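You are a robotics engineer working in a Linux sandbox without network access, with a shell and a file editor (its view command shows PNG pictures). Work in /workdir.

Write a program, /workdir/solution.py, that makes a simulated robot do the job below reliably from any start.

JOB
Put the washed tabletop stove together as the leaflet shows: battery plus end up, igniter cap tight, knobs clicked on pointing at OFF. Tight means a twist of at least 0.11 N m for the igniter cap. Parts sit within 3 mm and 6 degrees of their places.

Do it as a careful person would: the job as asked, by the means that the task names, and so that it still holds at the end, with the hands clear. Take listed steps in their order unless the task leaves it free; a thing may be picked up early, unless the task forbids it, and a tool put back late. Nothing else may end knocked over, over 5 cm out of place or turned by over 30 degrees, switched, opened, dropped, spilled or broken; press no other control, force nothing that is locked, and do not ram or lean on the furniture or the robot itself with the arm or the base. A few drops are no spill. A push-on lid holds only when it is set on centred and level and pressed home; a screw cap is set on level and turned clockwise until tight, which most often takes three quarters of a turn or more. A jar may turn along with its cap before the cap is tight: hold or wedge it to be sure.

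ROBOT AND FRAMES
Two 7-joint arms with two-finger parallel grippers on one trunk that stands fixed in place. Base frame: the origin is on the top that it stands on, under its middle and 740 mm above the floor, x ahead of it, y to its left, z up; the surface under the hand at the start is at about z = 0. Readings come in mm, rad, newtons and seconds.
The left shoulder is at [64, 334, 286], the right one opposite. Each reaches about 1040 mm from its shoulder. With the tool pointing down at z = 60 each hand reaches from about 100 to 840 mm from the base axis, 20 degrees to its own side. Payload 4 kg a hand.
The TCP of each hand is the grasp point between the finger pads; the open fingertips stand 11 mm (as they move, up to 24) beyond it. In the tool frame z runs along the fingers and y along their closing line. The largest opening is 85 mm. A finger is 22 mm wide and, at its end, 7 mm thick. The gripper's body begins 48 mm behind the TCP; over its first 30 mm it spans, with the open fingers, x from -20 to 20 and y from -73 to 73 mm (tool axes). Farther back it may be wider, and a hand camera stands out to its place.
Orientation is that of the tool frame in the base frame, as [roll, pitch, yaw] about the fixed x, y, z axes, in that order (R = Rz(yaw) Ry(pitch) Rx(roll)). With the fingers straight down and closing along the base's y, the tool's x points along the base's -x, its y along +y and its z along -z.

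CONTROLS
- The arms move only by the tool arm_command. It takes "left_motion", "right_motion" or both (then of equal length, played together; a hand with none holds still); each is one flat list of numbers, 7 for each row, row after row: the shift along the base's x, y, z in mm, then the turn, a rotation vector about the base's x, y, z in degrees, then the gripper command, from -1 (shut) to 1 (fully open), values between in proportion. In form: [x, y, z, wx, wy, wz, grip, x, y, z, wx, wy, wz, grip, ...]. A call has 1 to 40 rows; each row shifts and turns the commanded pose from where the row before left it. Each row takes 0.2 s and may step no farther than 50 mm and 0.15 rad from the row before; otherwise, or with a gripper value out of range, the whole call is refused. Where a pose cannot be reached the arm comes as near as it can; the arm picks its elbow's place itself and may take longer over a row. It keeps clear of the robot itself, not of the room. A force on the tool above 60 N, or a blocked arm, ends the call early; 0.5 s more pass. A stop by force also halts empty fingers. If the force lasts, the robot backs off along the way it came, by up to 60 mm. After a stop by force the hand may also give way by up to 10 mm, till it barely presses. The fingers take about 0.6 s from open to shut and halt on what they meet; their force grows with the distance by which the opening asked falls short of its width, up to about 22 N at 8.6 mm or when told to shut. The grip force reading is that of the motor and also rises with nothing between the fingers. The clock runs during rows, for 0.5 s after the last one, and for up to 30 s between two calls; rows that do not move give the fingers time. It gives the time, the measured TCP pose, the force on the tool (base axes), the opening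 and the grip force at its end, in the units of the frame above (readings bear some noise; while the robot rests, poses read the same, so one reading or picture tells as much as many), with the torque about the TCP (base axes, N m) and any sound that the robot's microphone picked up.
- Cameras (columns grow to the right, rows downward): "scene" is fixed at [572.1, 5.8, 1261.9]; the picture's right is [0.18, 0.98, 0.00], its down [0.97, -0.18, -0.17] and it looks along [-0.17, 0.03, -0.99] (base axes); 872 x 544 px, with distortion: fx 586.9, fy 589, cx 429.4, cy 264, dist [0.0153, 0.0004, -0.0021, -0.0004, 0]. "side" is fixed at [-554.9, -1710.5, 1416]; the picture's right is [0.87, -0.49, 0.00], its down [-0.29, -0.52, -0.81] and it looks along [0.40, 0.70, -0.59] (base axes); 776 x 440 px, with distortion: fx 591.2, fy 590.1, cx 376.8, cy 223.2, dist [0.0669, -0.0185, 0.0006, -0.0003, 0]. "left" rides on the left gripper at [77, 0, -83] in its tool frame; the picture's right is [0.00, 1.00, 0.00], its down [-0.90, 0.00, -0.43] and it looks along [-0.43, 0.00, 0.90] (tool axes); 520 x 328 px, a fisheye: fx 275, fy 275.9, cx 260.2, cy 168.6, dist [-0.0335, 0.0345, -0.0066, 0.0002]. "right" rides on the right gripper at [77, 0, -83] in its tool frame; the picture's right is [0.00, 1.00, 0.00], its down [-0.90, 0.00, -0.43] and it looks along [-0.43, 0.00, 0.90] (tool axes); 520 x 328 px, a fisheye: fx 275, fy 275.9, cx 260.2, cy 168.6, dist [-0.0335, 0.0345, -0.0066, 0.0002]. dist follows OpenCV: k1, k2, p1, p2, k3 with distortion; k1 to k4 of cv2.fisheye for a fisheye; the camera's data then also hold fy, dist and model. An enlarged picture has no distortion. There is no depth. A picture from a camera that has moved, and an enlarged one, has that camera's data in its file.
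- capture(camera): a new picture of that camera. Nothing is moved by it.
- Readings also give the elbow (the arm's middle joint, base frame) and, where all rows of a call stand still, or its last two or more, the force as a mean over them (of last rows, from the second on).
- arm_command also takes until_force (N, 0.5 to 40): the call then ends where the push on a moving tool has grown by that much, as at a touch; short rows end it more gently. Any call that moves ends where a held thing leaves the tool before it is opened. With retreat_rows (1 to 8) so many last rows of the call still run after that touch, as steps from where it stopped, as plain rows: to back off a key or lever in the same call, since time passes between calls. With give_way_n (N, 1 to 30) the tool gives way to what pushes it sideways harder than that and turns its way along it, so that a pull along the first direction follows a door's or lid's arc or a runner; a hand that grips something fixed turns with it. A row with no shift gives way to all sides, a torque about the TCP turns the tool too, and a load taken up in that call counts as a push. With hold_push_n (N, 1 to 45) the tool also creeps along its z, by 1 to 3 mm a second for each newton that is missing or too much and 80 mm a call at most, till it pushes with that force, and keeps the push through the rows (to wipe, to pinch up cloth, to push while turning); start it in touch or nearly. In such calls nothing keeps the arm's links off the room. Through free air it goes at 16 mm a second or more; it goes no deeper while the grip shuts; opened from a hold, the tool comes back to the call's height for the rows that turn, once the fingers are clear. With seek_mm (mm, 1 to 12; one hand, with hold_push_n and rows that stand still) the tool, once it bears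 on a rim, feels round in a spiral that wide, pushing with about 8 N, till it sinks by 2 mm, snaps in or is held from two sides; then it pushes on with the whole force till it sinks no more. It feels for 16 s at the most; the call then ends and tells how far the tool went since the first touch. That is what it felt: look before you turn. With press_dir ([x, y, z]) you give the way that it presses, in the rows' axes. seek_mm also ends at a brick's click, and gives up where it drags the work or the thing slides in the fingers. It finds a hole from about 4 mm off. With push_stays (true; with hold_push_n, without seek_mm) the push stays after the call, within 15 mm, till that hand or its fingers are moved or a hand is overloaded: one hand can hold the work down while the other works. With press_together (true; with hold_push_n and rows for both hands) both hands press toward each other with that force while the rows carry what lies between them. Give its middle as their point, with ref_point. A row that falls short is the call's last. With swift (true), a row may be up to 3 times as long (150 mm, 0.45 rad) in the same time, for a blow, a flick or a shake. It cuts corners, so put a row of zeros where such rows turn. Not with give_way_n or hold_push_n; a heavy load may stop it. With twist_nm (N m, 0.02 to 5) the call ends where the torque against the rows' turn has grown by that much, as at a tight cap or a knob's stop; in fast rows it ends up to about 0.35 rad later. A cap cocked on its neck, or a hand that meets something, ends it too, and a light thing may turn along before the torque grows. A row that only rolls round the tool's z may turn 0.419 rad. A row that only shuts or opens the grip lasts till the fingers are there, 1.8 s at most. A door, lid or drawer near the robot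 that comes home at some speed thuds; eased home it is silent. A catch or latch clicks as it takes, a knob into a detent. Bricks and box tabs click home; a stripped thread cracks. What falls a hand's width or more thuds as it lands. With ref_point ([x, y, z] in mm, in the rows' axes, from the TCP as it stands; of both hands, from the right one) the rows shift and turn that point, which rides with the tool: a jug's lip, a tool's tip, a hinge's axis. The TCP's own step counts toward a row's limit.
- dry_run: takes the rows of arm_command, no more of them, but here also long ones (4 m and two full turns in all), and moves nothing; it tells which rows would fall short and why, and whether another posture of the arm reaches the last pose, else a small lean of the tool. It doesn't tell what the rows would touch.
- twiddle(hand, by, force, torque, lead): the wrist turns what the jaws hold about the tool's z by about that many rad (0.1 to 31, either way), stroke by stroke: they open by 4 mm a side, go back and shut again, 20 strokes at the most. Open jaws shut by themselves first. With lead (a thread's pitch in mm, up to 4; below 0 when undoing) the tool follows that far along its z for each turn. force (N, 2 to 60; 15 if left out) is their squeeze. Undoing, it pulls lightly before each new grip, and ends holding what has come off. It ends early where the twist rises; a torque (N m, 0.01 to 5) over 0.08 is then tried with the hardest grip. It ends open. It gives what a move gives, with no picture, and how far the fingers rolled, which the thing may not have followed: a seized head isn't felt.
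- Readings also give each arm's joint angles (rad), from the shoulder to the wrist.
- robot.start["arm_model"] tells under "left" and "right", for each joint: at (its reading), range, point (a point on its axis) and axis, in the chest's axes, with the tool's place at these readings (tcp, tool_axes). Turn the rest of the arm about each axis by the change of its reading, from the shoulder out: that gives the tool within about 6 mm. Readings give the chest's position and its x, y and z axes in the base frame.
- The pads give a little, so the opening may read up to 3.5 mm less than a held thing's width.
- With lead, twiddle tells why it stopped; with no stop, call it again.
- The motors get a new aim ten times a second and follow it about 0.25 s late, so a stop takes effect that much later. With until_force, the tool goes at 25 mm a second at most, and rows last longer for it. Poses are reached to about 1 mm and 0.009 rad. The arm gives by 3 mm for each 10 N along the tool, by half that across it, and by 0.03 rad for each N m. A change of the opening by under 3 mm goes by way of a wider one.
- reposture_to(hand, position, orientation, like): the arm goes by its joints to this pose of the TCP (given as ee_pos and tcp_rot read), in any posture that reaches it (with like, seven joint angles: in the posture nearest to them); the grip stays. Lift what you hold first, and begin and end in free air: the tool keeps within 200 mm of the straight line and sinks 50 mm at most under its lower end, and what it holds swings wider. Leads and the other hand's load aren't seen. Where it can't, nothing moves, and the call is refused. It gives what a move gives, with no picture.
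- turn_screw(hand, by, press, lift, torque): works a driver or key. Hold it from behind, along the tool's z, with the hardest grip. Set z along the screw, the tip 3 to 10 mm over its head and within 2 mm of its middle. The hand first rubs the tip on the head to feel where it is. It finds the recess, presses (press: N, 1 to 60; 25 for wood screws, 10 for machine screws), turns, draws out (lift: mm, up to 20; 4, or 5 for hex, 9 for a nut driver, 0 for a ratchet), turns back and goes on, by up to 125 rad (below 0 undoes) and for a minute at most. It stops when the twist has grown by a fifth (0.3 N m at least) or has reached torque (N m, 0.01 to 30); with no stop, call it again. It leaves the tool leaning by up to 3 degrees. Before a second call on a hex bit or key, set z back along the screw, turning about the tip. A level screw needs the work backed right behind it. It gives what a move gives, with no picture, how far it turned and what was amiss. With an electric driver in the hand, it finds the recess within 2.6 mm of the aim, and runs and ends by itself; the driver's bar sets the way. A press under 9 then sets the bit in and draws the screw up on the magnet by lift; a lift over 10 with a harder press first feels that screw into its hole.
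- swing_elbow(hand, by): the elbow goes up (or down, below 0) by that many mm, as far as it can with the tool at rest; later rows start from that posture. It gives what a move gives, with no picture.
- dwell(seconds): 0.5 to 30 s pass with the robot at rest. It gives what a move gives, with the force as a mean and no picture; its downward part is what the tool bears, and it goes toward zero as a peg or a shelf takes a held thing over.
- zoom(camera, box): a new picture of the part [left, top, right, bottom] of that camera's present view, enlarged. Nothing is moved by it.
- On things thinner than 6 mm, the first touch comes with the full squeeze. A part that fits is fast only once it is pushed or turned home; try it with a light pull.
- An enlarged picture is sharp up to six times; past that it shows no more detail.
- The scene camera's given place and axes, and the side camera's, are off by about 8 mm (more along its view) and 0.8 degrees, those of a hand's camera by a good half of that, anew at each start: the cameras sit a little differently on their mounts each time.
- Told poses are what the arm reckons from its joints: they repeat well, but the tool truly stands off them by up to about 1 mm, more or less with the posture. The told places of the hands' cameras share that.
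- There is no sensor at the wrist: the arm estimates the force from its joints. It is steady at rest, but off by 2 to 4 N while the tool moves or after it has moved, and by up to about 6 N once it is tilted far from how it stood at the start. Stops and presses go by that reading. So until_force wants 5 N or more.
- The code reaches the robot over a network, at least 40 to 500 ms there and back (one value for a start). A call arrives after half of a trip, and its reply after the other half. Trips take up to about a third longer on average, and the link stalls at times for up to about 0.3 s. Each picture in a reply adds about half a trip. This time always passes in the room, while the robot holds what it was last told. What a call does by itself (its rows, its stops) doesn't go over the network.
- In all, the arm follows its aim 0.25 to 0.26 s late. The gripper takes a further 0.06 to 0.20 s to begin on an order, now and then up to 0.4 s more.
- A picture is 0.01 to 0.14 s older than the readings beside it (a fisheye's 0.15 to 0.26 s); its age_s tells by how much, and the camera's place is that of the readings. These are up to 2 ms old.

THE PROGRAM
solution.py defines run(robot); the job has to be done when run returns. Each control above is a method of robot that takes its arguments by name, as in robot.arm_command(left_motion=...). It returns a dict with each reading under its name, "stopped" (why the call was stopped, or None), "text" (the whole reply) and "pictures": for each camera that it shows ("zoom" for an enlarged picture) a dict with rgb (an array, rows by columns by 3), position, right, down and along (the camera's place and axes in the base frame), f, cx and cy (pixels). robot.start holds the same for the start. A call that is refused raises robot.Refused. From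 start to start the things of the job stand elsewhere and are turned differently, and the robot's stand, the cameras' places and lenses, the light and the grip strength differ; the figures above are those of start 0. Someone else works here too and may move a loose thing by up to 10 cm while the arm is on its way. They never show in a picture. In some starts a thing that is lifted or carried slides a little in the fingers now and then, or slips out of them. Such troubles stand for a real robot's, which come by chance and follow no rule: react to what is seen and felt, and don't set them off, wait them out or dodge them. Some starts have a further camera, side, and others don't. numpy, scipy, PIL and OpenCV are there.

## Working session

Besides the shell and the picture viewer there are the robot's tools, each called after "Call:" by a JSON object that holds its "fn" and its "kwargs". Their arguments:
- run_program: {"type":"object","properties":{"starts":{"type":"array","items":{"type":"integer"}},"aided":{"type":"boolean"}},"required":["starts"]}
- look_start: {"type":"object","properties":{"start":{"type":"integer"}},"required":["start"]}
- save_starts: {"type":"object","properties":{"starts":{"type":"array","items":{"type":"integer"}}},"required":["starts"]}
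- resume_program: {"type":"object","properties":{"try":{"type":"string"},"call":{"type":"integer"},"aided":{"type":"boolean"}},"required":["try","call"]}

Start 0 reads:
time_s: 0.0
left_ee_pos: [459.8, -10.9, 380.4]
left_tcp_rot: [3.141, 0.0, -3.14]
left_contact_force: [0.0, 0.0, 0.0]
left_wrist_torque: [0.0, 0.0, 0.0]
left_opening: 85.2
left_grip_force: 0.0
left_joint angles: [0.813, 0.532, 0.232, 0.911, -0.117, 1.709, 2.512]
left_elbow: [212.0, 177.9, 647.2]
right_ee_pos: [370.5, -534.7, 327.0]
right_tcp_rot: [3.142, 0.0, -3.138]
right_contact_force: [0.0, 0.0, 0.0]
right_wrist_torque: [0.0, 0.0, 0.0]
right_opening: 85.2
right_grip_force: 0.0
right_joint angles: [-0.168, 0.155, 0.497, 1.639, -0.075, 1.367, -2.463]
right_elbow: [127.0, -347.1, 701.1]
chest position: [-0.2, 0.1, 285.6]
chest axes: [[1.0, 0.0004, 0.0], [-0.0004, 1.0, 0.0], [0.0, 0.0, 1.0]]
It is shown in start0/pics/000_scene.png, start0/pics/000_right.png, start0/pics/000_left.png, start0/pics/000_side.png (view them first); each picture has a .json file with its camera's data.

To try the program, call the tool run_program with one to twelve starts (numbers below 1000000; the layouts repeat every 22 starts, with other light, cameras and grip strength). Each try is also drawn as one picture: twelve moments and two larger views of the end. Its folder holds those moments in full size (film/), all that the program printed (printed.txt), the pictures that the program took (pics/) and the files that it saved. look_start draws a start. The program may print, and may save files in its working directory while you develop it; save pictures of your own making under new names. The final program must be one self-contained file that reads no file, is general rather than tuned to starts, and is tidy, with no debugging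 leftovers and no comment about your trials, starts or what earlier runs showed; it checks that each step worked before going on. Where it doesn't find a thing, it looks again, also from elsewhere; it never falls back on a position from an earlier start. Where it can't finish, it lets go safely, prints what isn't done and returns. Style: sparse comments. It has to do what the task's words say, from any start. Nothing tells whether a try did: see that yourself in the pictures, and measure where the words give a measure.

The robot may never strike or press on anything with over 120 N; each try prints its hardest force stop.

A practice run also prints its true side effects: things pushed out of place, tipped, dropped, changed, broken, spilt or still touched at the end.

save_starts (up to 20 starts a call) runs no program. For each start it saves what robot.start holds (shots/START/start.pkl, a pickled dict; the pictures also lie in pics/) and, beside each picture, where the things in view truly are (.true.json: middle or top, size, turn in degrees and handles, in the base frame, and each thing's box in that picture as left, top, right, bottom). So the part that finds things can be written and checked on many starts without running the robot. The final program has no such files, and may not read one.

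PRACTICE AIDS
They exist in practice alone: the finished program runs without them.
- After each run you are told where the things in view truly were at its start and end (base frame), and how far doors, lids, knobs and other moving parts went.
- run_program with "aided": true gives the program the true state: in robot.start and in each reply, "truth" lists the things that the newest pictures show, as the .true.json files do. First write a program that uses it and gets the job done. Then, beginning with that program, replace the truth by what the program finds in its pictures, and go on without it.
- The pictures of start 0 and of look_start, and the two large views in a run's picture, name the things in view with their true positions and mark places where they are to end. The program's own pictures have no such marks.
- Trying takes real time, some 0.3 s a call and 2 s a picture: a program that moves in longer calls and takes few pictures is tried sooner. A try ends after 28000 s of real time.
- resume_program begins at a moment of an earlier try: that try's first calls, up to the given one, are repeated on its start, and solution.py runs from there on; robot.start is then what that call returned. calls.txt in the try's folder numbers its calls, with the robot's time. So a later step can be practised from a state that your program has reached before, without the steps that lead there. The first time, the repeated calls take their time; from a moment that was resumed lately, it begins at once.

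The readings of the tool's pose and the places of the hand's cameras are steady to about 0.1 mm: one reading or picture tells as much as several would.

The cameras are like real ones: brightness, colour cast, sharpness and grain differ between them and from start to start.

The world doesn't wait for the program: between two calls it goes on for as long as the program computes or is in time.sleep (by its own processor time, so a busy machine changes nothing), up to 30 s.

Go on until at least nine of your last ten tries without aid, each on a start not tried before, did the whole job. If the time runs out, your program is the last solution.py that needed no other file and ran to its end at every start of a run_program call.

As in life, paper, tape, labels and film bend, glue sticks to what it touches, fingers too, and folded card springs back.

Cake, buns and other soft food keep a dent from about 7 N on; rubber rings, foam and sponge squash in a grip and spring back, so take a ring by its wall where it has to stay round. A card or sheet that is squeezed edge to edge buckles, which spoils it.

```bash
cd /workdir; ls -laR . | head -50; cat start0/pics/*.json; nproc; free -g
```

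```text
.:
total 16
drwxr-xr-x  4 agent agent 4096 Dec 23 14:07 .
drwxr-xr-x 22 root  root  4096 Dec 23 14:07 ..
drwxr-xr-x  2 agent agent 4096 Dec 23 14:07 pics
drwxr-xr-x  3 agent agent 4096 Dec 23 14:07 start0

./pics:
total 8
drwxr-xr-x 2 agent agent 4096 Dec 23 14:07 .
drwxr-xr-x 4 agent agent 4096 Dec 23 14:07 ..

./start0:
total 12
drwxr-xr-x 3 agent agent 4096 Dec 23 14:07 .
drwxr-xr-x 4 agent agent 4096 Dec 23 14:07 ..
drwxr-xr-x 2 agent agent 4096 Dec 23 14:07 pics

./start0/pics:
total 1564
drwxr-xr-x 2 agent agent   4096 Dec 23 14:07 .
drwxr-xr-x 3 agent agent   4096 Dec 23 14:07 ..
-rw-r--r-- 1 agent agent    268 Jan  1  1970 000_left.json
-rw-r--r-- 1 agent agent 227822 Jan  1  1970 000_left.png
-rw-r--r-- 1 agent agent    269 Jan  1  1970 000_right.json
-rw-r--r-- 1 agent agent 251401 Jan  1  1970 000_right.png
-rw-r--r-- 1 agent agent    272 Jan  1  1970 000_scene.json
-rw-r--r-- 1 agent agent 584826 Jan  1  1970 000_scene.png
-rw-r--r-- 1 agent agent    277 Jan  1  1970 000_side.json
-rw-r--r-- 1 agent agent 506428 Jan  1  1970 000_side.png
{"position": [382.8, -10.1, 464.5], "right": [-0.0016, 1.0, 0.0004], "down": [0.9032, 0.0013, 0.4292], "along": [0.4292, 0.001, -0.9032], "f": 275.0, "cx": 260.2, "cy": 168.6, "fy": 275.9, "dist": [-0.0335, 0.0345, -0.0066, 0.0002], "model": "fisheye", "age_s": 0.226}{"position": [292.5, -534.9, 409.9], "right": [-0.0035, 1.0, 0.0004], "down": [0.9034, 0.003, 0.4288], "along": [0.4288, 0.0019, -0.9034], "f": 275.0, "cx": 260.2, "cy": 168.6, "fy": 275.9, "dist": [-0.0335, 0.0345, -0.0066, 0.0002], "model": "fisheye", "age_s": 0.211}{"position": [572.1, 5.8, 1261.9], "right": [0.1789, 0.9839, 0.0], "down": [0.9698, -0.1763, -0.1684], "along": [-0.1657, 0.0301, -0.9857], "f": 586.9, "cx": 429.4, "cy": 264.0, "fy": 589.0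, "dist": [0.0153, 0.0004, -0.0021, -0.0004, 0], "model": "radial", "age_s": 0.032}{"position": [-554.9, -1710.5, 1416.0], "right": [0.8694, -0.4941, 0.0], "down": [-0.2928, -0.5152, -0.8055], "along": [0.398, 0.7003, -0.5926], "f": 591.2, "cx": 376.8, "cy": 223.2, "fy": 590.1, "dist": [0.0669, -0.0185, 0.0006, -0.0003, 0], "model": "radial", "age_s": 0.022}2
               total        used        free      shared  buff/cache   available
Mem:               3           0           3           0           0           3
Swap:              0           0           0
```

View /workdir/start0/pics/000_scene.png

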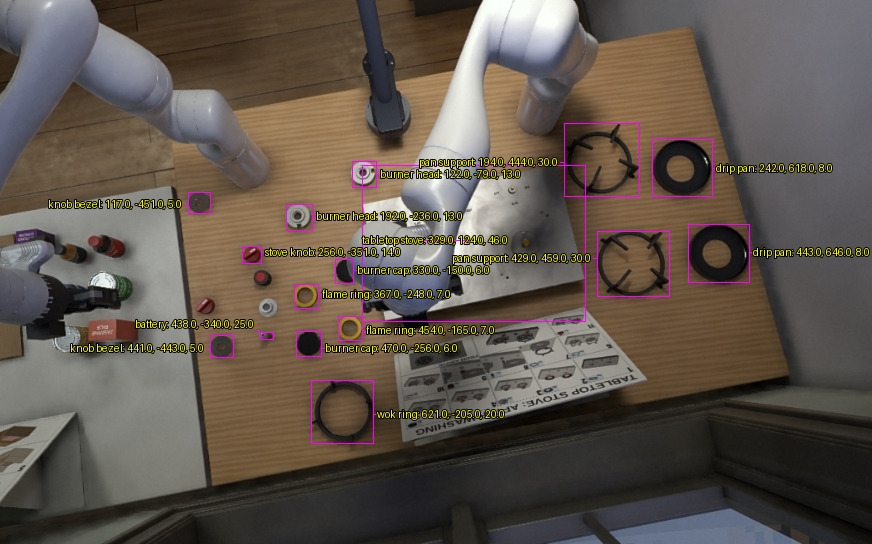

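View /workdir/start0/pics/000_right.png

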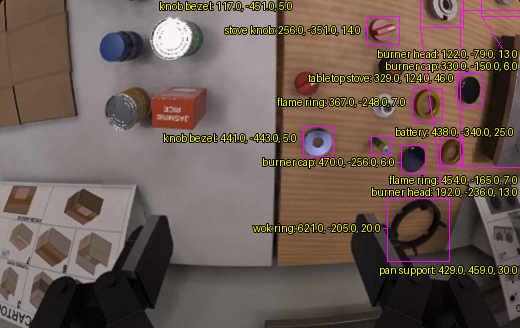

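View /workdir/start0/pics/000_left.png

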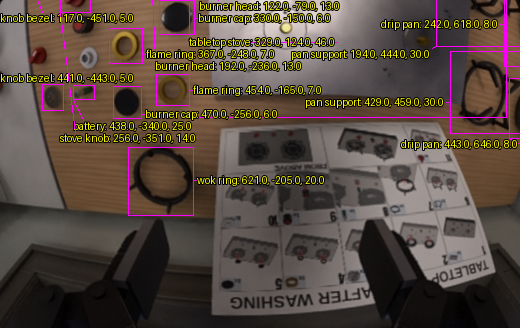

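View /workdir/start0/pics/000_side.png

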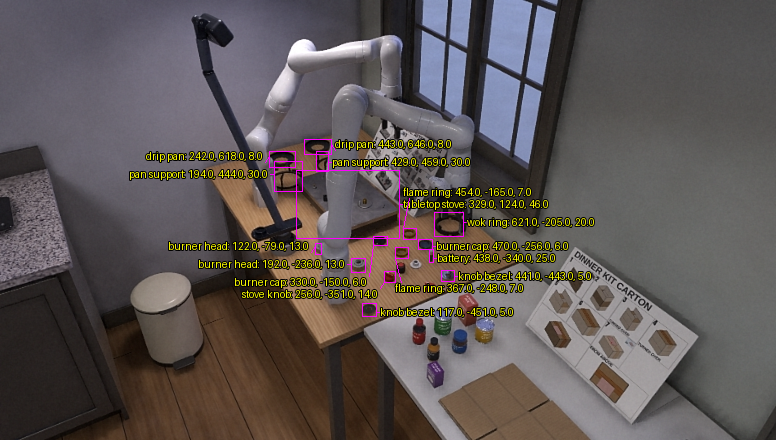

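Call:
{"fn": "save_starts", "kwargs": {"starts": [0,1,2,3,4,5,6,7,8,9,10,11]}}

```text
shots/0: start.pkl, pics/000_scene.true.json, pics/000_right.true.json, pics/000_left.true.json, pics/000_side.true.json
shots/1: start.pkl, pics/000_scene.true.json, pics/000_right.true.json, pics/000_left.true.json, pics/000_side.true.json
shots/2: start.pkl, pics/000_scene.true.json, pics/000_right.true.json, pics/000_left.true.json, pics/000_side.true.json
shots/3: start.pkl, pics/000_scene.true.json, pics/000_right.true.json, pics/000_left.true.json, pics/000_side.true.json
shots/4: start.pkl, pics/000_scene.true.json, pics/000_right.true.json, pics/000_left.true.json, pics/000_side.true.json
shots/5: start.pkl, pics/000_scene.true.json, pics/000_right.true.json, pics/000_left.true.json, pics/000_side.true.json
shots/6: start.pkl, pics/000_scene.true.json, pics/000_right.true.json, pics/000_left.true.json, pics/000_side.true.json
shots/7: start.pkl, pics/000_scene.true.json, pics/000_right.true.json, pics/000_left.true.json, pics/000_side.true.json
shots/8: start.pkl, pics/000_scene.true.json, pics/000_right.true.json, pics/000_left.true.json, pics/000_side.true.json
shots/9: start.pkl, pics/000_scene.true.json, pics/000_right.true.json, pics/000_left.true.json, pics/000_side.true.json
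shots/10: start.pkl, pics/000_scene.true.json, pics/000_right.true.json, pics/000_left.true.json, pics/000_side.true.json
shots/11: start.pkl, pics/000_scene.true.json, pics/000_right.true.json, pics/000_left.true.json, pics/000_side.true.json
```

Call:
{"fn": "look_start", "kwargs": {"start": 1}}

```text
time_s: 0.0
left_ee_pos: [437.0, 144.4, 283.4]
left_tcp_rot: [3.14, 0.0, -3.14]
left_contact_force: [0.0, 0.0, 0.0]
left_wrist_torque: [0.0, 0.0, 0.0]
left_opening: 85.3
left_grip_force: 0.1
left_joint angles: [0.052, 0.346, -0.56, 1.574, 0.19, 1.278, 2.499]
left_elbow: [199.2, 329.1, 682.9]
right_ee_pos: [491.3, -232.8, 293.7]
right_tcp_rot: [-3.14, 0.0, 3.142]
right_contact_force: [0.0, 0.0, 0.0]
right_wrist_torque: [0.0, 0.0, 0.0]
right_opening: 85.3
right_grip_force: 0.1
right_joint angles: [-0.384, 0.496, -0.962, 1.471, 0.41, 1.388, 2.546]
right_elbow: [239.3, -410.9, 658.1]
chest position: [-0.2, -0.1, 285.7]
chest axes: [[1.0, 0.0004, 0.0], [-0.0004, 1.0, 0.0], [0.0, 0.0, 1.0]]
pictures: runs/002_start1/pics/000_scene.png, runs/002_start1/pics/000_right.png, runs/002_start1/pics/000_left.png, runs/002_start1/pics/000_side.png
```

Call:
{"fn": "save_starts", "kwargs": {"starts": [12,13,14,15,16,17,18,19,20,21]}}

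```text
shots/12: start.pkl, pics/000_scene.true.json, pics/000_right.true.json, pics/000_left.true.json, pics/000_side.true.json
shots/13: start.pkl, pics/000_scene.true.json, pics/000_right.true.json, pics/000_left.true.json, pics/000_side.true.json
shots/14: start.pkl, pics/000_scene.true.json, pics/000_right.true.json, pics/000_left.true.json, pics/000_side.true.json
shots/15: start.pkl, pics/000_scene.true.json, pics/000_right.true.json, pics/000_left.true.json, pics/000_side.true.json
shots/16: start.pkl, pics/000_scene.true.json, pics/000_right.true.json, pics/000_left.true.json, pics/000_side.true.json
shots/17: start.pkl, pics/000_scene.true.json, pics/000_right.true.json, pics/000_left.true.json, pics/000_side.true.json
shots/18: start.pkl, pics/000_scene.true.json, pics/000_right.true.json, pics/000_left.true.json, pics/000_side.true.json
shots/19: start.pkl, pics/000_scene.true.json, pics/000_right.true.json, pics/000_left.true.json, pics/000_side.true.json
shots/20: start.pkl, pics/000_scene.true.json, pics/000_right.true.json, pics/000_left.true.json, pics/000_side.true.json
shots/21: start.pkl, pics/000_scene.true.json, pics/000_right.true.json, pics/000_left.true.json, pics/000_side.true.json
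```

```bash
cd /workdir; ls shots/0 shots/0/pics; cat shots/0/pics/000_scene.true.json; echo; python3 -c "
import pickle
d=pickle.load(open('shots/0/start.pkl','rb'))
for k,v in d.items():
    if k=='pictures':
        for c,p in v.items(): print(c,{a:(b if a!='rgb' else b.shape) for a,b in p.items()})
    else: print(k,repr(v))
"; python3 -V; pip list 2>/dev/null
```

```text
shots/0:
pics
start.pkl

shots/0/pics:
000_left.json
000_left.png
000_left.true.json
000_right.json
000_right.png
000_right.true.json
000_scene.json
000_scene.png
000_scene.true.json
000_side.json
000_side.png
000_side.true.json
{"time_s": 0.0, "things": [{"name": "tabletop stove", "centre": [329.0, 124.0, 46.0], "size": [420.0, 250.0, 92.0], "yaw": -89.0, "tilt": 0, "foot_top_z": [0.0, 92.0], "box": [362, 165, 585, 321]}, {"name": "drip pan", "centre": [242.0, 618.0, 8.0], "size": [124.0, 124.0, 16.0], "yaw": 3.0, "tilt": 0, "foot_top_z": [0.0, 16.0], "box": [652, 139, 712, 196]}, {"name": "burner head", "centre": [122.0, -79.0, 13.0], "size": [50.0, 50.0, 25.0], "yaw": -179.0, "tilt": 0, "foot_top_z": [0.0, 25.0], "box": [352, 161, 376, 187]}, {"name": "flame ring", "centre": [454.0, -165.0, 7.0], "size": [50.0, 50.0, 13.0], "yaw": 64.0, "tilt": 0, "foot_top_z": [0.0, 13.0], "box": [338, 316, 362, 340]}, {"name": "burner cap", "centre": [330.0, -150.0, 6.0], "size": [52.0, 52.0, 12.0], "yaw": -83.0, "tilt": 0, "foot_top_z": [0.0, 12.0], "box": [335, 259, 353, 283]}, {"name": "pan support", "centre": [194.0, 444.0, 30.0], "size": [142.0, 142.0, 60.0], "yaw": -81.0, "tilt": 0, "foot_top_z": [0.0, 60.0], "box": [564, 123, 639, 196]}, {"name": "knob bezel", "centre": [117.0, -451.0, 5.0], "size": [46.0, 46.0, 9.0], "yaw": -170.0, "tilt": 0, "foot_top_z": [0.0, 9.0], "box": [188, 192, 210, 213]}, {"name":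 "drip pan", "centre": [443.0, 646.0, 8.0], "size": [124.0, 124.0, 16.0], "yaw": -113.0, "tilt": 0, "foot_top_z": [0.0, 16.0], "box": [688, 224, 749, 282]}, {"name": "burner head", "centre": [192.0, -236.0, 13.0], "size": [50.0, 50.0, 25.0], "yaw": 89.0, "tilt": 0, "foot_top_z": [0.0, 25.0], "box": [286, 204, 312, 230]}, {"name": "flame ring", "centre": [367.0, -248.0, 7.0], "size": [50.0, 50.0, 13.0], "yaw": -84.0, "tilt": 0, "foot_top_z": [0.0, 13.0], "box": [294, 284, 318, 308]}, {"name": "burner cap", "centre": [470.0, -256.0, 6.0], "size": [52.0, 52.0, 12.0], "yaw": -82.0, "tilt": 0, "foot_top_z": [0.0, 12.0], "box": [296, 331, 321, 356]}, {"name": "pan support", "centre": [429.0, 459.0, 30.0], "size": [142.0, 142.0, 60.0], "yaw": 84.0, "tilt": 0, "foot_top_z": [0.0, 60.0], "box": [597, 231, 669, 296]}, {"name": "knob bezel", "centre": [441.0, -443.0, 5.0], "size": [46.0, 46.0, 9.0], "yaw": -64.0, "tilt": 0, "foot_top_z": [0.0, 9.0], "box": [210, 335, 233, 357]}, {"name": "wok ring", "centre": [621.0, -205.0, 20.0], "size": [132.0, 132.0, 40.0], "yaw": 10.0, "tilt": 0, "foot_top_z": [0.0, 40.0], "box": [311, 380, 373, 443]}, {"name": "battery", "centre": [438.0, -340.0, 25.0], "size": [14.0, 14.0, 50.0], "yaw": -166.0, "tilt": 0, "foot_top_z": [0.0, 50.0], "box": [260, 332, 273, 339]}, {"name": "stove knob", "centre": [256.0, -351.0, 14.0], "size": [36.0, 36.0, 28.0], "yaw": 25.0, "tilt": 0, "foot_top_z": [0.0, 28.0], "box": [242, 246, 261, 263]}]}
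stopped None
text 'time_s: 0.0\nleft_ee_pos: [459.8, -10.9, 380.4]\nleft_tcp_rot: [3.141, 0.0, -3.14]\nleft_contact_force: [0.0, 0.0, 0.0]\nleft_wrist_torque: [0.0, 0.0, 0.0]\nleft_opening: 85.2\nleft_grip_force: 0.0\nleft_joint angles: [0.813, 0.532, 0.232, 0.911, -0.117, 1.709, 2.512]\nleft_elbow: [212.0, 177.9, 647.2]\nright_ee_pos: [370.5, -534.7, 327.0]\nright_tcp_rot: [3.142, 0.0, -3.138]\nright_contact_force: [0.0, 0.0, 0.0]\nright_wrist_torque: [0.0, 0.0, 0.0]\nright_opening: 85.2\nright_grip_force: 0.0\nright_joint angles: [-0.168, 0.155, 0.497, 1.639, -0.075, 1.367, -2.463]\nright_elbow: [127.0, -347.1, 701.1]\nchest position: [-0.2, 0.1, 285.6]\nchest axes: [[1.0, 0.0004, 0.0], [-0.0004, 1.0, 0.0], [0.0, 0.0, 1.0]]'
time_s 0.0
left_ee_pos [459.8, -10.9, 380.4]
left_tcp_rot [3.141, 0.0, -3.14]
left_contact_force [0.0, 0.0, 0.0]
left_wrist_torque [0.0, 0.0, 0.0]
left_opening 85.2
left_grip_force 0.0
left_joint angles [0.813, 0.532, 0.232, 0.911, -0.117, 1.709, 2.512]
left_elbow [212.0, 177.9, 647.2]
right_ee_pos [370.5, -534.7, 327.0]
right_tcp_rot [3.142, 0.0, -3.138]
right_contact_force [0.0, 0.0, 0.0]
right_wrist_torque [0.0, 0.0, 0.0]
right_opening 85.2
right_grip_force 0.0
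right_joint angles [-0.168, 0.155, 0.497, 1.639, -0.075, 1.367, -2.463]
right_elbow [127.0, -347.1, 701.1]
chest position [-0.2, 0.1, 285.6]
chest axes [[1.0, 0.0004, 0.0], [-0.0004, 1.0, 0.0], [0.0, 0.0, 1.0]]
scene {'position': array([ 572.1,    5.8, 1261.9]), 'right': array([0.1789, 0.9839, 0.    ]), 'down': array([ 0.9698, -0.1763, -0.1684]), 'along': array([-0.1657,  0.0301, -0.9857]), 'f': 586.9, 'cx': 429.4, 'cy': 264.0, 'fy': 589.0, 'dist': array([ 0.0153,  0.0004, -0.0021, -0.0004,  0.    ]), 'model': 'radial', 'age_s': 0.032, 'rgb': (544, 872, 3)}
right {'position': array([ 292.5, -534.9,  409.9]), 'right': array([-3.5e-03,  1.0e+00,  4.0e-04]), 'down': array([0.9034, 0.003 , 0.4288]), 'along': array([ 0.4288,  0.0019, -0.9034]), 'f': 275.0, 'cx': 260.2, 'cy': 168.6, 'fy': 275.9, 'dist': array([-0.0335,  0.0345, -0.0066,  0.0002]), 'model': 'fisheye', 'age_s': 0.211, 'rgb': (328, 520, 3)}
left {'position': array([382.8, -10.1, 464.5]), 'right': array([-1.6e-03,  1.0e+00,  4.0e-04]), 'down': array([0.9032, 0.0013, 0.4292]), 'along': array([ 0.4292,  0.001 , -0.9032]), 'f': 275.0, 'cx': 260.2, 'cy': 168.6, 'fy': 275.9, 'dist': array([-0.0335,  0.0345, -0.0066,  0.0002]), 'model': 'fisheye', 'age_s': 0.226, 'rgb': (328, 520, 3)}
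side {'position': array([ -554.9, -1710.5,  1416. ]), 'right': array([ 0.8694, -0.4941,  0.    ]), 'down': array([-0.2928, -0.5152, -0.8055]), 'along': array([ 0.398 ,  0.7003, -0.5926]), 'f': 591.2, 'cx': 376.8, 'cy': 223.2, 'fy': 590.1, 'dist': array([ 0.0669, -0.0185,  0.0006, -0.0003,  0.    ]), 'model': 'radial', 'age_s': 0.022, 'rgb': (440, 776, 3)}
arm_model {'left': {'at': [0.81315, 0.5332, 0.23143, 0.91141, -0.11781, 1.70833, 2.5117], 'range': [[-3.05433, 3.05433], [-2.19911, 2.19911], [-3.05433, 3.05433], [0.03491, 2.53073], [-3.05433, 3.05433], [-2.04204, 2.04204], [-3.05433, 3.05433]], 'point': [[60.0, 330.0, -128.3], [63.9, 333.7, 0.0], [142.0, 260.4, 181.2], [211.9, 177.6, 361.7], [375.2, 50.9, 389.4], [459.9, -11.0, 403.9], [459.7, -11.1, 236.4]], 'axis': [[0.0, 0.0, -1.0], [0.7264, 0.6873, 0.0], [0.3493, -0.3692, 0.8612], [0.5714, 0.8124, 0.1165], [0.801, -0.5829, 0.1367], [0.5884, 0.8086, 0.0001], [-0.0003, 0.0004, -1.0]], 'slides': [False, False, False, False, False, False, False], 'tcp': [459.7, -11.0, 94.4], 'tool_axes': [[-1.0, -0.0008, 0.0003], [-0.0008, 1.0, 0.0004], [-0.0003, 0.0004, -1.0]]}, 'right': {'at': [-0.16825, 0.15603, 0.49777, 1.63939, -0.07557, 1.36589, -2.46249], 'range': [[-3.05433, 3.05433], [-2.19911, 2.19911], [-3.05433, 3.05433], [0.03491, 2.53073], [-3.05433, 3.05433], [-2.04204, 2.04204], [-3.05433, 3.05433]], 'point': [[60.0, -330.0, -128.3], [59.1, -335.3, 0.0], [90.3, -347.1, 207.9], [126.4, -347.5, 415.2], [289.4, -470.2, 372.2], [370.4, -535.0, 350.7], [370.4, -534.9, 183.2]], 'axis': [[0.0, 0.0, 1.0], [0.1674, 0.9859, 0.0], [-0.1532, 0.026, -0.9879], [0.6122, 0.7872, -0.0742], [-0.7634, 0.6129, 0.2039], [0.626, 0.7798, -0.0003], [0.0005, 0.0, 1.0]], 'slides': [False, False, False, False, False, False, False], 'tcp': [370.4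, -534.9, 41.2], 'tool_axes': [[-1.0, -0.0028, 0.0005], [-0.0028, 1.0, 0.0], [-0.0005, 0.0, -1.0]]}}
Python 3.13.15
```

View /workdir/runs/002_start1/pics/000_scene.png

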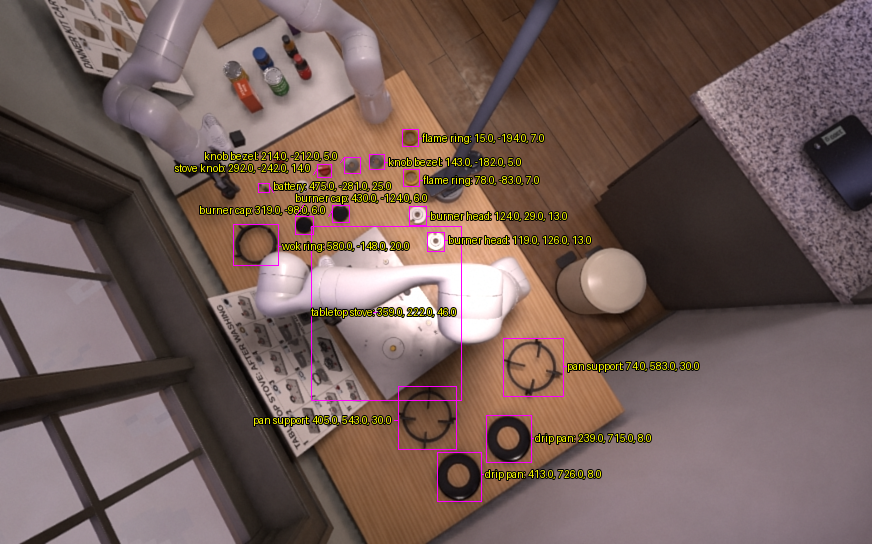

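```bash
cd /workdir; mkdir -p dev; cat > dev/ov.py <<'E'
import pickle,json,numpy as np,cv2,glob
def proj(c,P):
    P=np.asarray(P,float)-c['position']
    x=P@c['right'];y=P@c['down'];z=P@c['along']
    x=x/z;y=y/z
    k=c['dist'];r2=x*x+y*y
    s=1+k[0]*r2+k[1]*r2*r2+k[4]*r2**3
    xd=x*s+2*k[2]*x*y+k[3]*(r2+2*x*x);yd=y*s+k[2]*(r2+2*y*y)+2*k[3]*x*y
    return xd*c['f']+c['cx'],yd*c['fy']+c['cy']
ims=[]
for s in range(22):
    d=pickle.load(open(f'shots/{s}/start.pkl','rb'))
    c=d['pictures']['scene']
    X,Y=np.meshgrid(np.arange(850,-150,-3.),np.arange(950,-950,-3.),indexing='ij')
    u,v=proj(c,np.stack([X,Y,0*X],-1))
    im=cv2.remap(c['rgb'],u.astype('f4'),v.astype('f4'),cv2.INTER_LINEAR)
    cv2.putText(im,str(s),(5,25),0,1,(255,255,0),2)
    ims.append(im)
    T={}
    for f in glob.glob(f'shots/{s}/pics/*.true.json'):
        for t in json.load(open(f))['things']: T[(t['name'],tuple(t['centre']))]=t
    st=[t for t in T.values() if t['name']=='tabletop stove'][0]
    from collections import Counter
    print(s,list(d['pictures']),c['position'],c['f'],c['rgb'].shape,st['centre'],st['size'],st['yaw'],len(T),d['left_ee_pos'],d['right_ee_pos'])
    print('   ',sorted(set((t['name'],tuple(t['size']),t['tilt']) for t in T.values())) if s<3 else '')
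ims+= [0*ims[0]]*2
for k in range(2):
    cv2.imwrite(f'pics/ov{k}.png',np.vstack([np.hstack(ims[k*12+i*3:k*12+i*3+3]) for i in range(4)])[...,::-1])
E
python3 dev/ov.py; python3 -c "
import cv2,scipy,numpy,PIL;print(cv2.__version__,scipy.__version__,numpy.__version__)
import importlib
for m in ['torch','sklearn','matplotlib','jax','numba','skimage']:
    try: importlib.import_module(m);print(m,'ok')
    except Exception as e: print(m,'no')
"; which gcc g++ cc
```

```text
0 ['scene', 'right', 'left', 'side'] [ 572.1    5.8 1261.9] 586.9 (544, 872, 3) [329.0, 124.0, 46.0] [420.0, 250.0, 92.0] -89.0 16 [459.8, -10.9, 380.4] [370.5, -534.7, 327.0]
    [('battery', (14.0, 14.0, 50.0), 0), ('burner cap', (52.0, 52.0, 12.0), 0), ('burner head', (50.0, 50.0, 25.0), 0), ('drip pan', (124.0, 124.0, 16.0), 0), ('flame ring', (50.0, 50.0, 13.0), 0), ('knob bezel', (46.0, 46.0, 9.0), 0), ('pan support', (142.0, 142.0, 60.0), 0), ('stove knob', (36.0, 36.0, 28.0), 0), ('tabletop stove', (420.0, 250.0, 92.0), 0), ('wok ring', (132.0, 132.0, 40.0), 0)]
1 ['scene', 'right', 'left', 'side'] [ 271.2  325.6 1311.4] 439.6 (544, 872, 3) [359.0, 222.0, 46.0] [420.0, 250.0, 92.0] -86.0 16 [437.0, 144.4, 283.4] [491.3, -232.8, 293.7]
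    [('battery', (14.0, 14.0, 50.0), 0), ('burner cap', (52.0, 52.0, 12.0), 0), ('burner head', (50.0, 50.0, 25.0), 0), ('drip pan', (124.0, 124.0, 16.0), 0), ('flame ring', (50.0, 50.0, 13.0), 0), ('knob bezel', (46.0, 46.0, 9.0), 0), ('pan support', (142.0, 142.0, 60.0), 0), ('stove knob', (36.0, 36.0, 28.0), 0), ('tabletop stove', (420.0, 250.0, 92.0), 0), ('wok ring', (132.0, 132.0, 40.0), 0)]
2 ['scene', 'right', 'left', 'side'] [ 696.2 -218.8 1237.1] 529.0 (544, 872, 3) [281.0, 24.0, 46.0] [420.0, 250.0, 92.0] -85.0 16 [459.6, -14.8, 380.3] [445.4, -556.8, 292.0]
    [('battery', (14.0, 14.0, 50.0), 0), ('burner cap', (52.0, 52.0, 12.0), 0), ('burner head', (50.0, 50.0, 25.0), 0), ('drip pan', (124.0, 124.0, 16.0), 0), ('flame ring', (50.0, 50.0, 13.0), 0), ('knob bezel', (46.0, 46.0, 9.0), 0), ('pan support', (142.0, 142.0, 60.0), 0), ('stove knob', (36.0, 36.0, 28.0), 0), ('tabletop stove', (420.0, 250.0, 92.0), 0), ('wok ring', (132.0, 132.0, 40.0), 0)]
3 ['scene', 'right', 'left', 'side'] [-217.9  320.7 1558.8] 742.8 (544, 872, 3) [322.0, 201.0, 46.0] [420.0, 250.0, 92.0] -90.0 16 [456.1, 60.3, 380.2] [462.7, -284.4, 283.4]
    
4 ['scene', 'right', 'left', 'side'] [-107.7 -512.9 1565.5] 556.3 (544, 872, 3) [280.0, -87.0, 46.0] [420.0, 250.0, 92.0] 1.0 16 [455.8, -57.0, 380.7] [442.8, -482.5, 344.7]
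    
5 ['scene', 'right', 'left', 'side'] [ 449.2 -167.  1255.6] 551.8 (544, 872, 3) [338.0, 30.0, 46.0] [420.0, 250.0, 92.0] -91.0 16 [454.0, -72.8, 380.4] [374.7, -503.2, 314.3]
    
6 ['scene', 'right', 'left', 'side'] [ 559.3  223.2 1237. ] 593.5 (544, 872, 3) [364.0, 230.0, 46.0] [420.0, 250.0, 92.0] -89.0 16 [432.5, 156.5, 322.7] [475.1, -264.6, 334.7]
    
7 ['scene', 'right', 'left', 'side'] [-131.9  270.6 1283. ] 673.4 (544, 872, 3) [274.0, 158.0, 46.0] [420.0, 250.0, 92.0] -85.0 16 [543.2, -1.4, 308.2] [461.2, -552.6, 283.4]
    
8 ['scene', 'right', 'left', 'side'] [-148.3  211.6 1185.3] 706.9 (544, 872, 3) [349.0, 220.0, 46.0] [420.0, 250.0, 92.0] -90.0 16 [438.8, 137.9, 323.3] [482.3, -250.0, 317.3]
    
9 ['scene', 'right', 'left', 'side'] [ 132.9   10.1 1297.6] 498.1 (544, 872, 3) [294.0, 122.0, 46.0] [420.0, 250.0, 92.0] -92.0 16 [459.6, -4.9, 380.3] [467.0, -493.9, 361.4]
    
10 ['scene', 'right', 'left', 'side'] [-123.6  148.2 1185.6] 691.2 (544, 872, 3) [327.0, 215.0, 46.0] [420.0, 250.0, 92.0] -90.0 16 [435.1, 149.7, 295.2] [432.9, -157.4, 274.7]
    
11 ['scene', 'right', 'left', 'side'] [ 620.5 -104.3 1213.4] 542.0 (544, 872, 3) [354.0, 10.0, 46.0] [420.0, 250.0, 92.0] -93.0 16 [543.3, -3.5, 304.4] [422.4, -542.7, 317.1]
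    
12 ['scene', 'right', 'left', 'side'] [ 218.4  -48.8 1261.8] 433.4 (544, 872, 3) [310.0, 224.0, 46.0] [420.0, 250.0, 92.0] -86.0 16 [366.8, 83.6, 367.1] [465.0, -405.4, 291.9]
    
13 ['scene', 'right', 'left', 'side'] [ 325.2   46.8 1286.1] 410.9 (544, 872, 3) [355.0, 211.0, 46.0] [420.0, 250.0, 92.0] -90.0 16 [457.3, 47.6, 380.7] [367.5, -276.7, 353.5]
    
14 ['scene', 'right', 'left', 'side'] [ 347.4  -52.5 1252.9] 406.8 (544, 872, 3) [329.0, 195.0, 46.0] [420.0, 250.0, 92.0] -89.0 16 [425.8, 173.0, 319.0] [510.8, -271.4, 295.8]
    
15 ['scene', 'right', 'left', 'side'] [ 552.6   85.8 1249.9] 652.6 (544, 872, 3) [336.0, 215.0, 46.0] [420.0, 250.0, 92.0] -89.0 16 [451.7, 83.9, 332.6] [467.9, -277.0, 347.8]
    
16 ['scene', 'right', 'left', 'side'] [-145.8   55.9 1204.6] 734.6 (544, 872, 3) [343.0, 207.0, 46.0] [420.0, 250.0, 92.0] -88.0 16 [452.5, 82.2, 279.4] [460.6, -288.9, 272.4]
    
17 ['scene', 'right', 'left', 'side'] [-127.1   57.3 1198.9] 615.2 (544, 872, 3) [327.0, 215.0, 46.0] [420.0, 250.0, 92.0] -90.0 16 [459.7, 33.1, 359.7] [435.8, -401.5, 302.7]
    
18 ['scene', 'right', 'left', 'side'] [ 364.5 -330.2 1262.6] 523.8 (544, 872, 3) [316.0, -186.0, 46.0] [420.0, 250.0, 92.0] -94.0 16 [369.7, -73.8, 375.9] [205.8, -781.4, 275.6]
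    
19 ['scene', 'right', 'left', 'side'] [ 300.5  211.9 1271.4] 482.1 (544, 872, 3) [362.0, 124.0, 46.0] [420.0, 250.0, 92.0] -88.0 16 [536.3, 87.1, 281.2] [419.3, -346.0, 302.6]
    
20 ['scene', 'right', 'left', 'side'] [ 643.9  266.8 1234.1] 580.0 (544, 872, 3) [345.0, 224.0, 46.0] [420.0, 250.0, 92.0] -92.0 16 [352.0, 132.9, 371.5] [510.0, -365.7, 271.3]
    
21 ['scene', 'right', 'left', 'side'] [ -89.2  213.4 1260.2] 662.0 (544, 872, 3) [349.0, 107.0, 46.0] [420.0, 250.0, 92.0] -84.0 16 [459.7, -12.8, 364.7] [415.6, -472.1, 340.5]
    
4.12.0 1.16.1 2.3.5
torch no
sklearn no
matplotlib no
jax no
numba no
skimage nowhich: no gcc in (/usr/local/sbin:/usr/local/bin:/usr/sbin:/usr/bin:/sbin:/bin)
which: no g++ in (/usr/local/sbin:/usr/local/bin:/usr/sbin:/usr/bin:/sbin:/bin)
which: no cc in (/usr/local/sbin:/usr/local/bin:/usr/sbin:/usr/bin:/sbin:/bin)
```

View /workdir/pics/ov0.png

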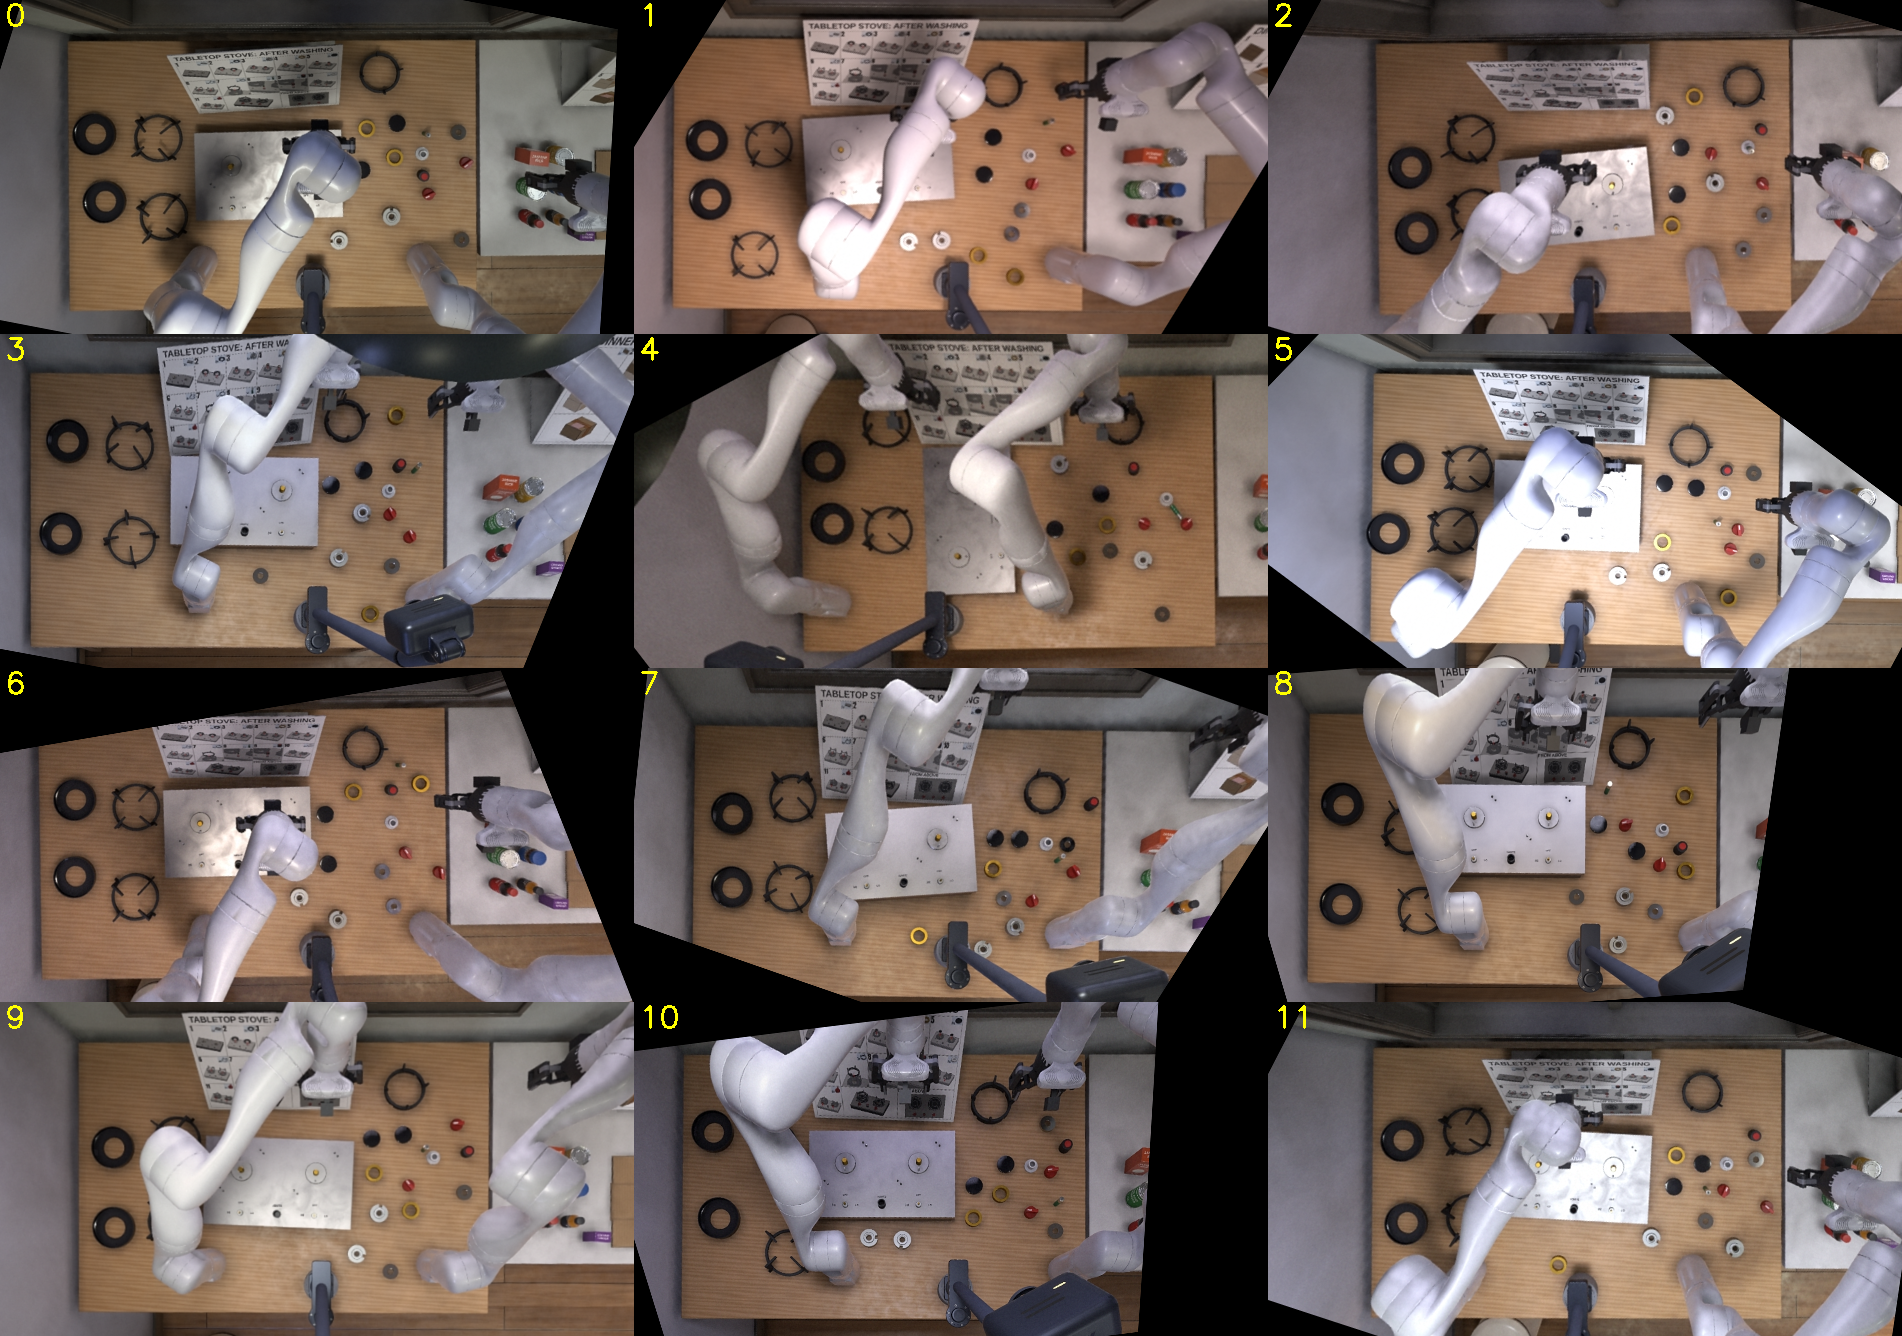

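View /workdir/pics/ov1.png

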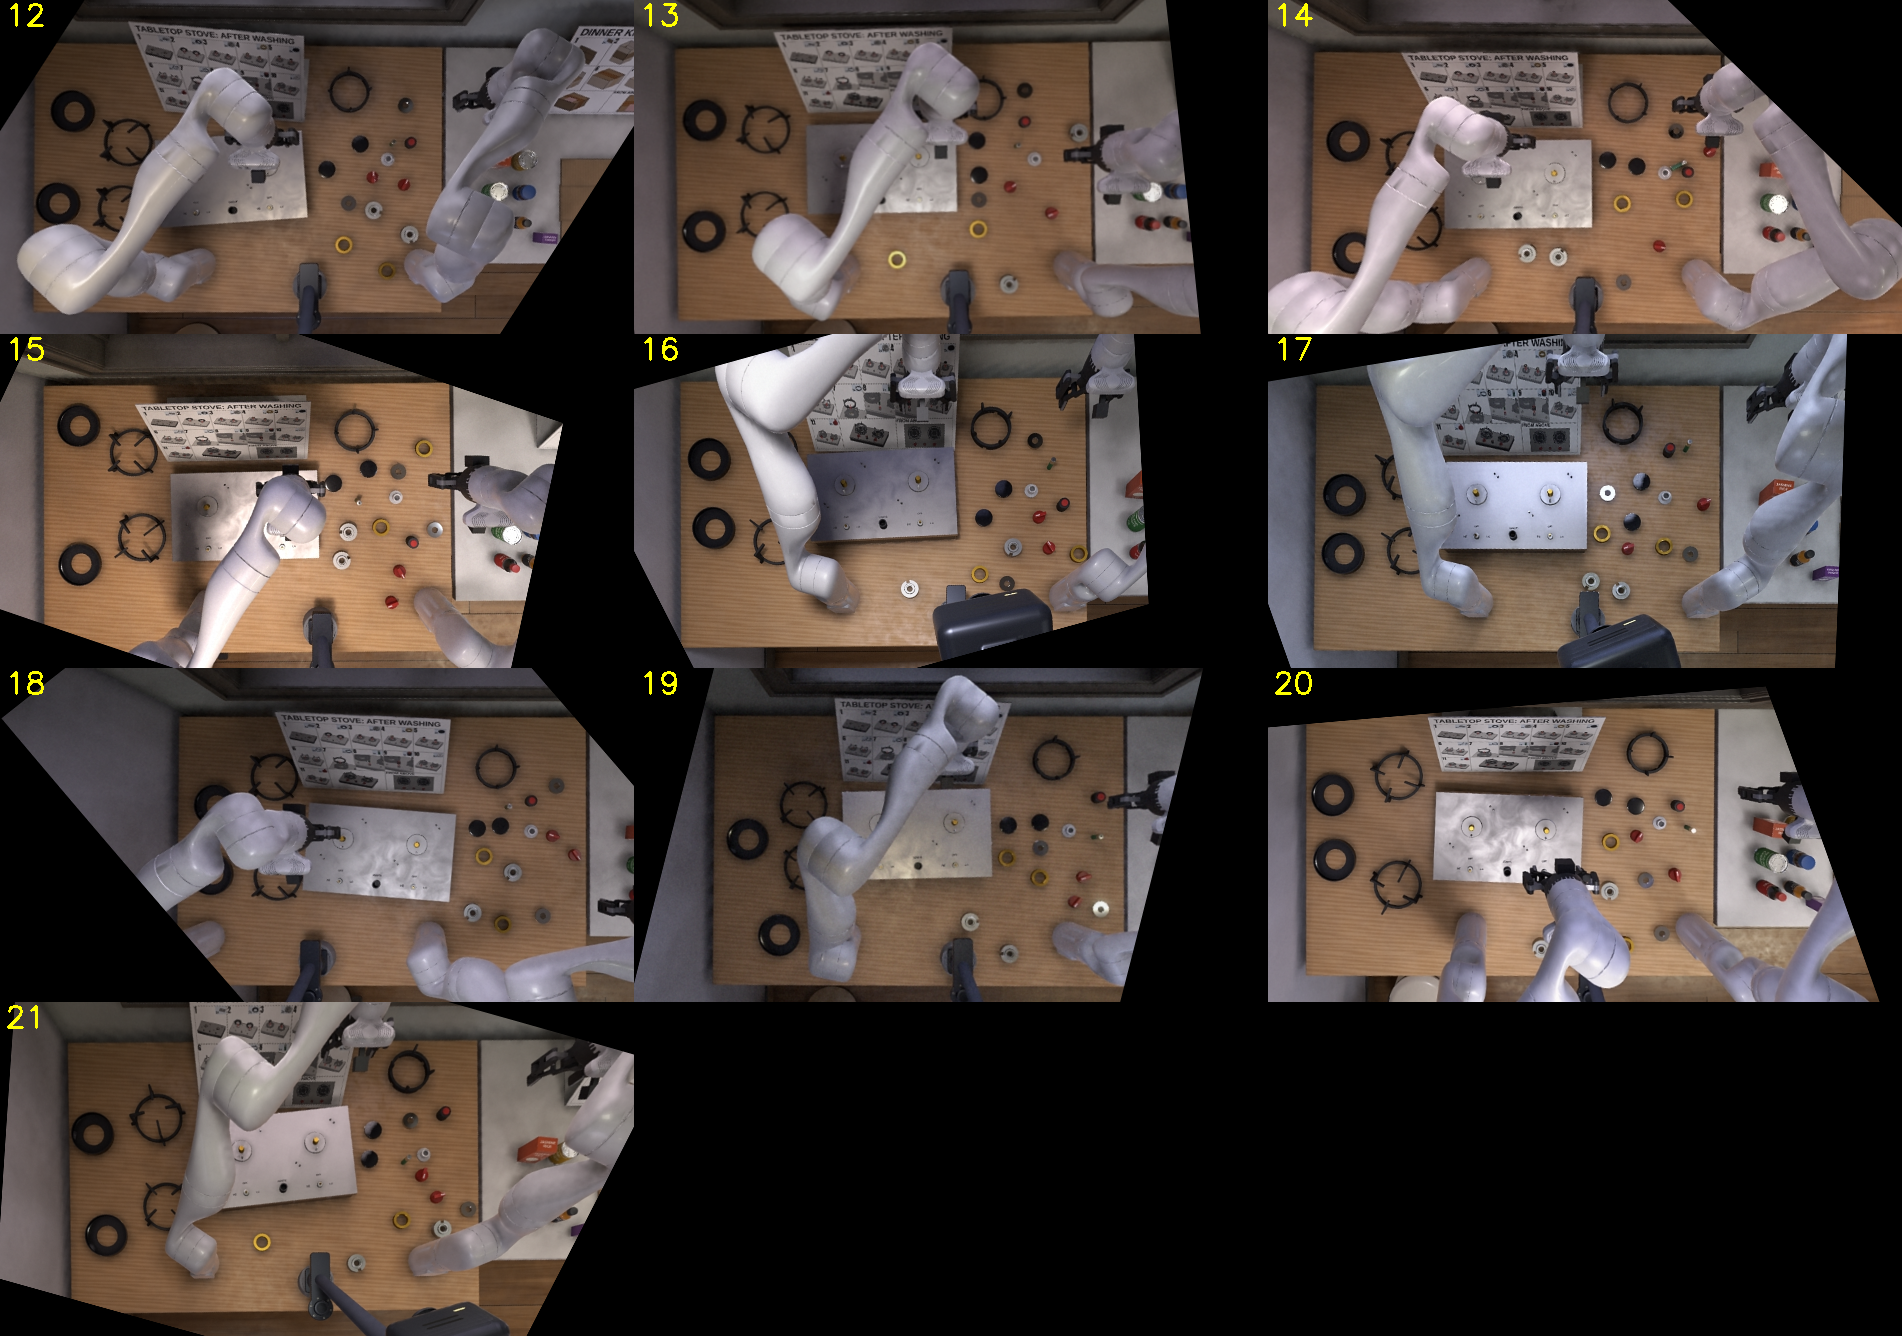

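```bash
cd /workdir; cat > solution.py <<'E'
import numpy as np, pickle
from scipy.spatial.transform import Rotation as Rot
def run(robot):
    s=robot.start
    print(s.get('truth'))
    r=robot.zoom(camera='left',box=[205,110,505,320])
    print(r['text']); print({k:(v if k!='rgb' else v.shape) for k,v in r['pictures']['zoom'].items()}, list(r))
    for b in ([210,115,330,195],[310,115,430,195],[380,115,500,195],[210,160,330,240],[300,160,420,240],[380,160,500,240],[205,210,330,295],[300,210,420,290],[385,205,505,285]):
        r=robot.zoom(camera='left',box=b)
    print(r['time_s'] if 'time_s' in r else r['text'])
    d=np.array([300,124,260])-np.array(s['left_ee_pos'])
    r=robot.arm_command(left_motion=(list(d/8)+[0,0,0,1])*8)
    print(r['text'],list(r),list(r['pictures']))
    r=robot.capture(camera='left')
    print(r['text'],r.get('truth'))
    r=robot.zoom(camera='left',box=[60,0,460,250])
    r=robot.dry_run(left_motion=[0,-900,0,0,0,0,1])
    print(r)
E
```

```text
(no output)
```

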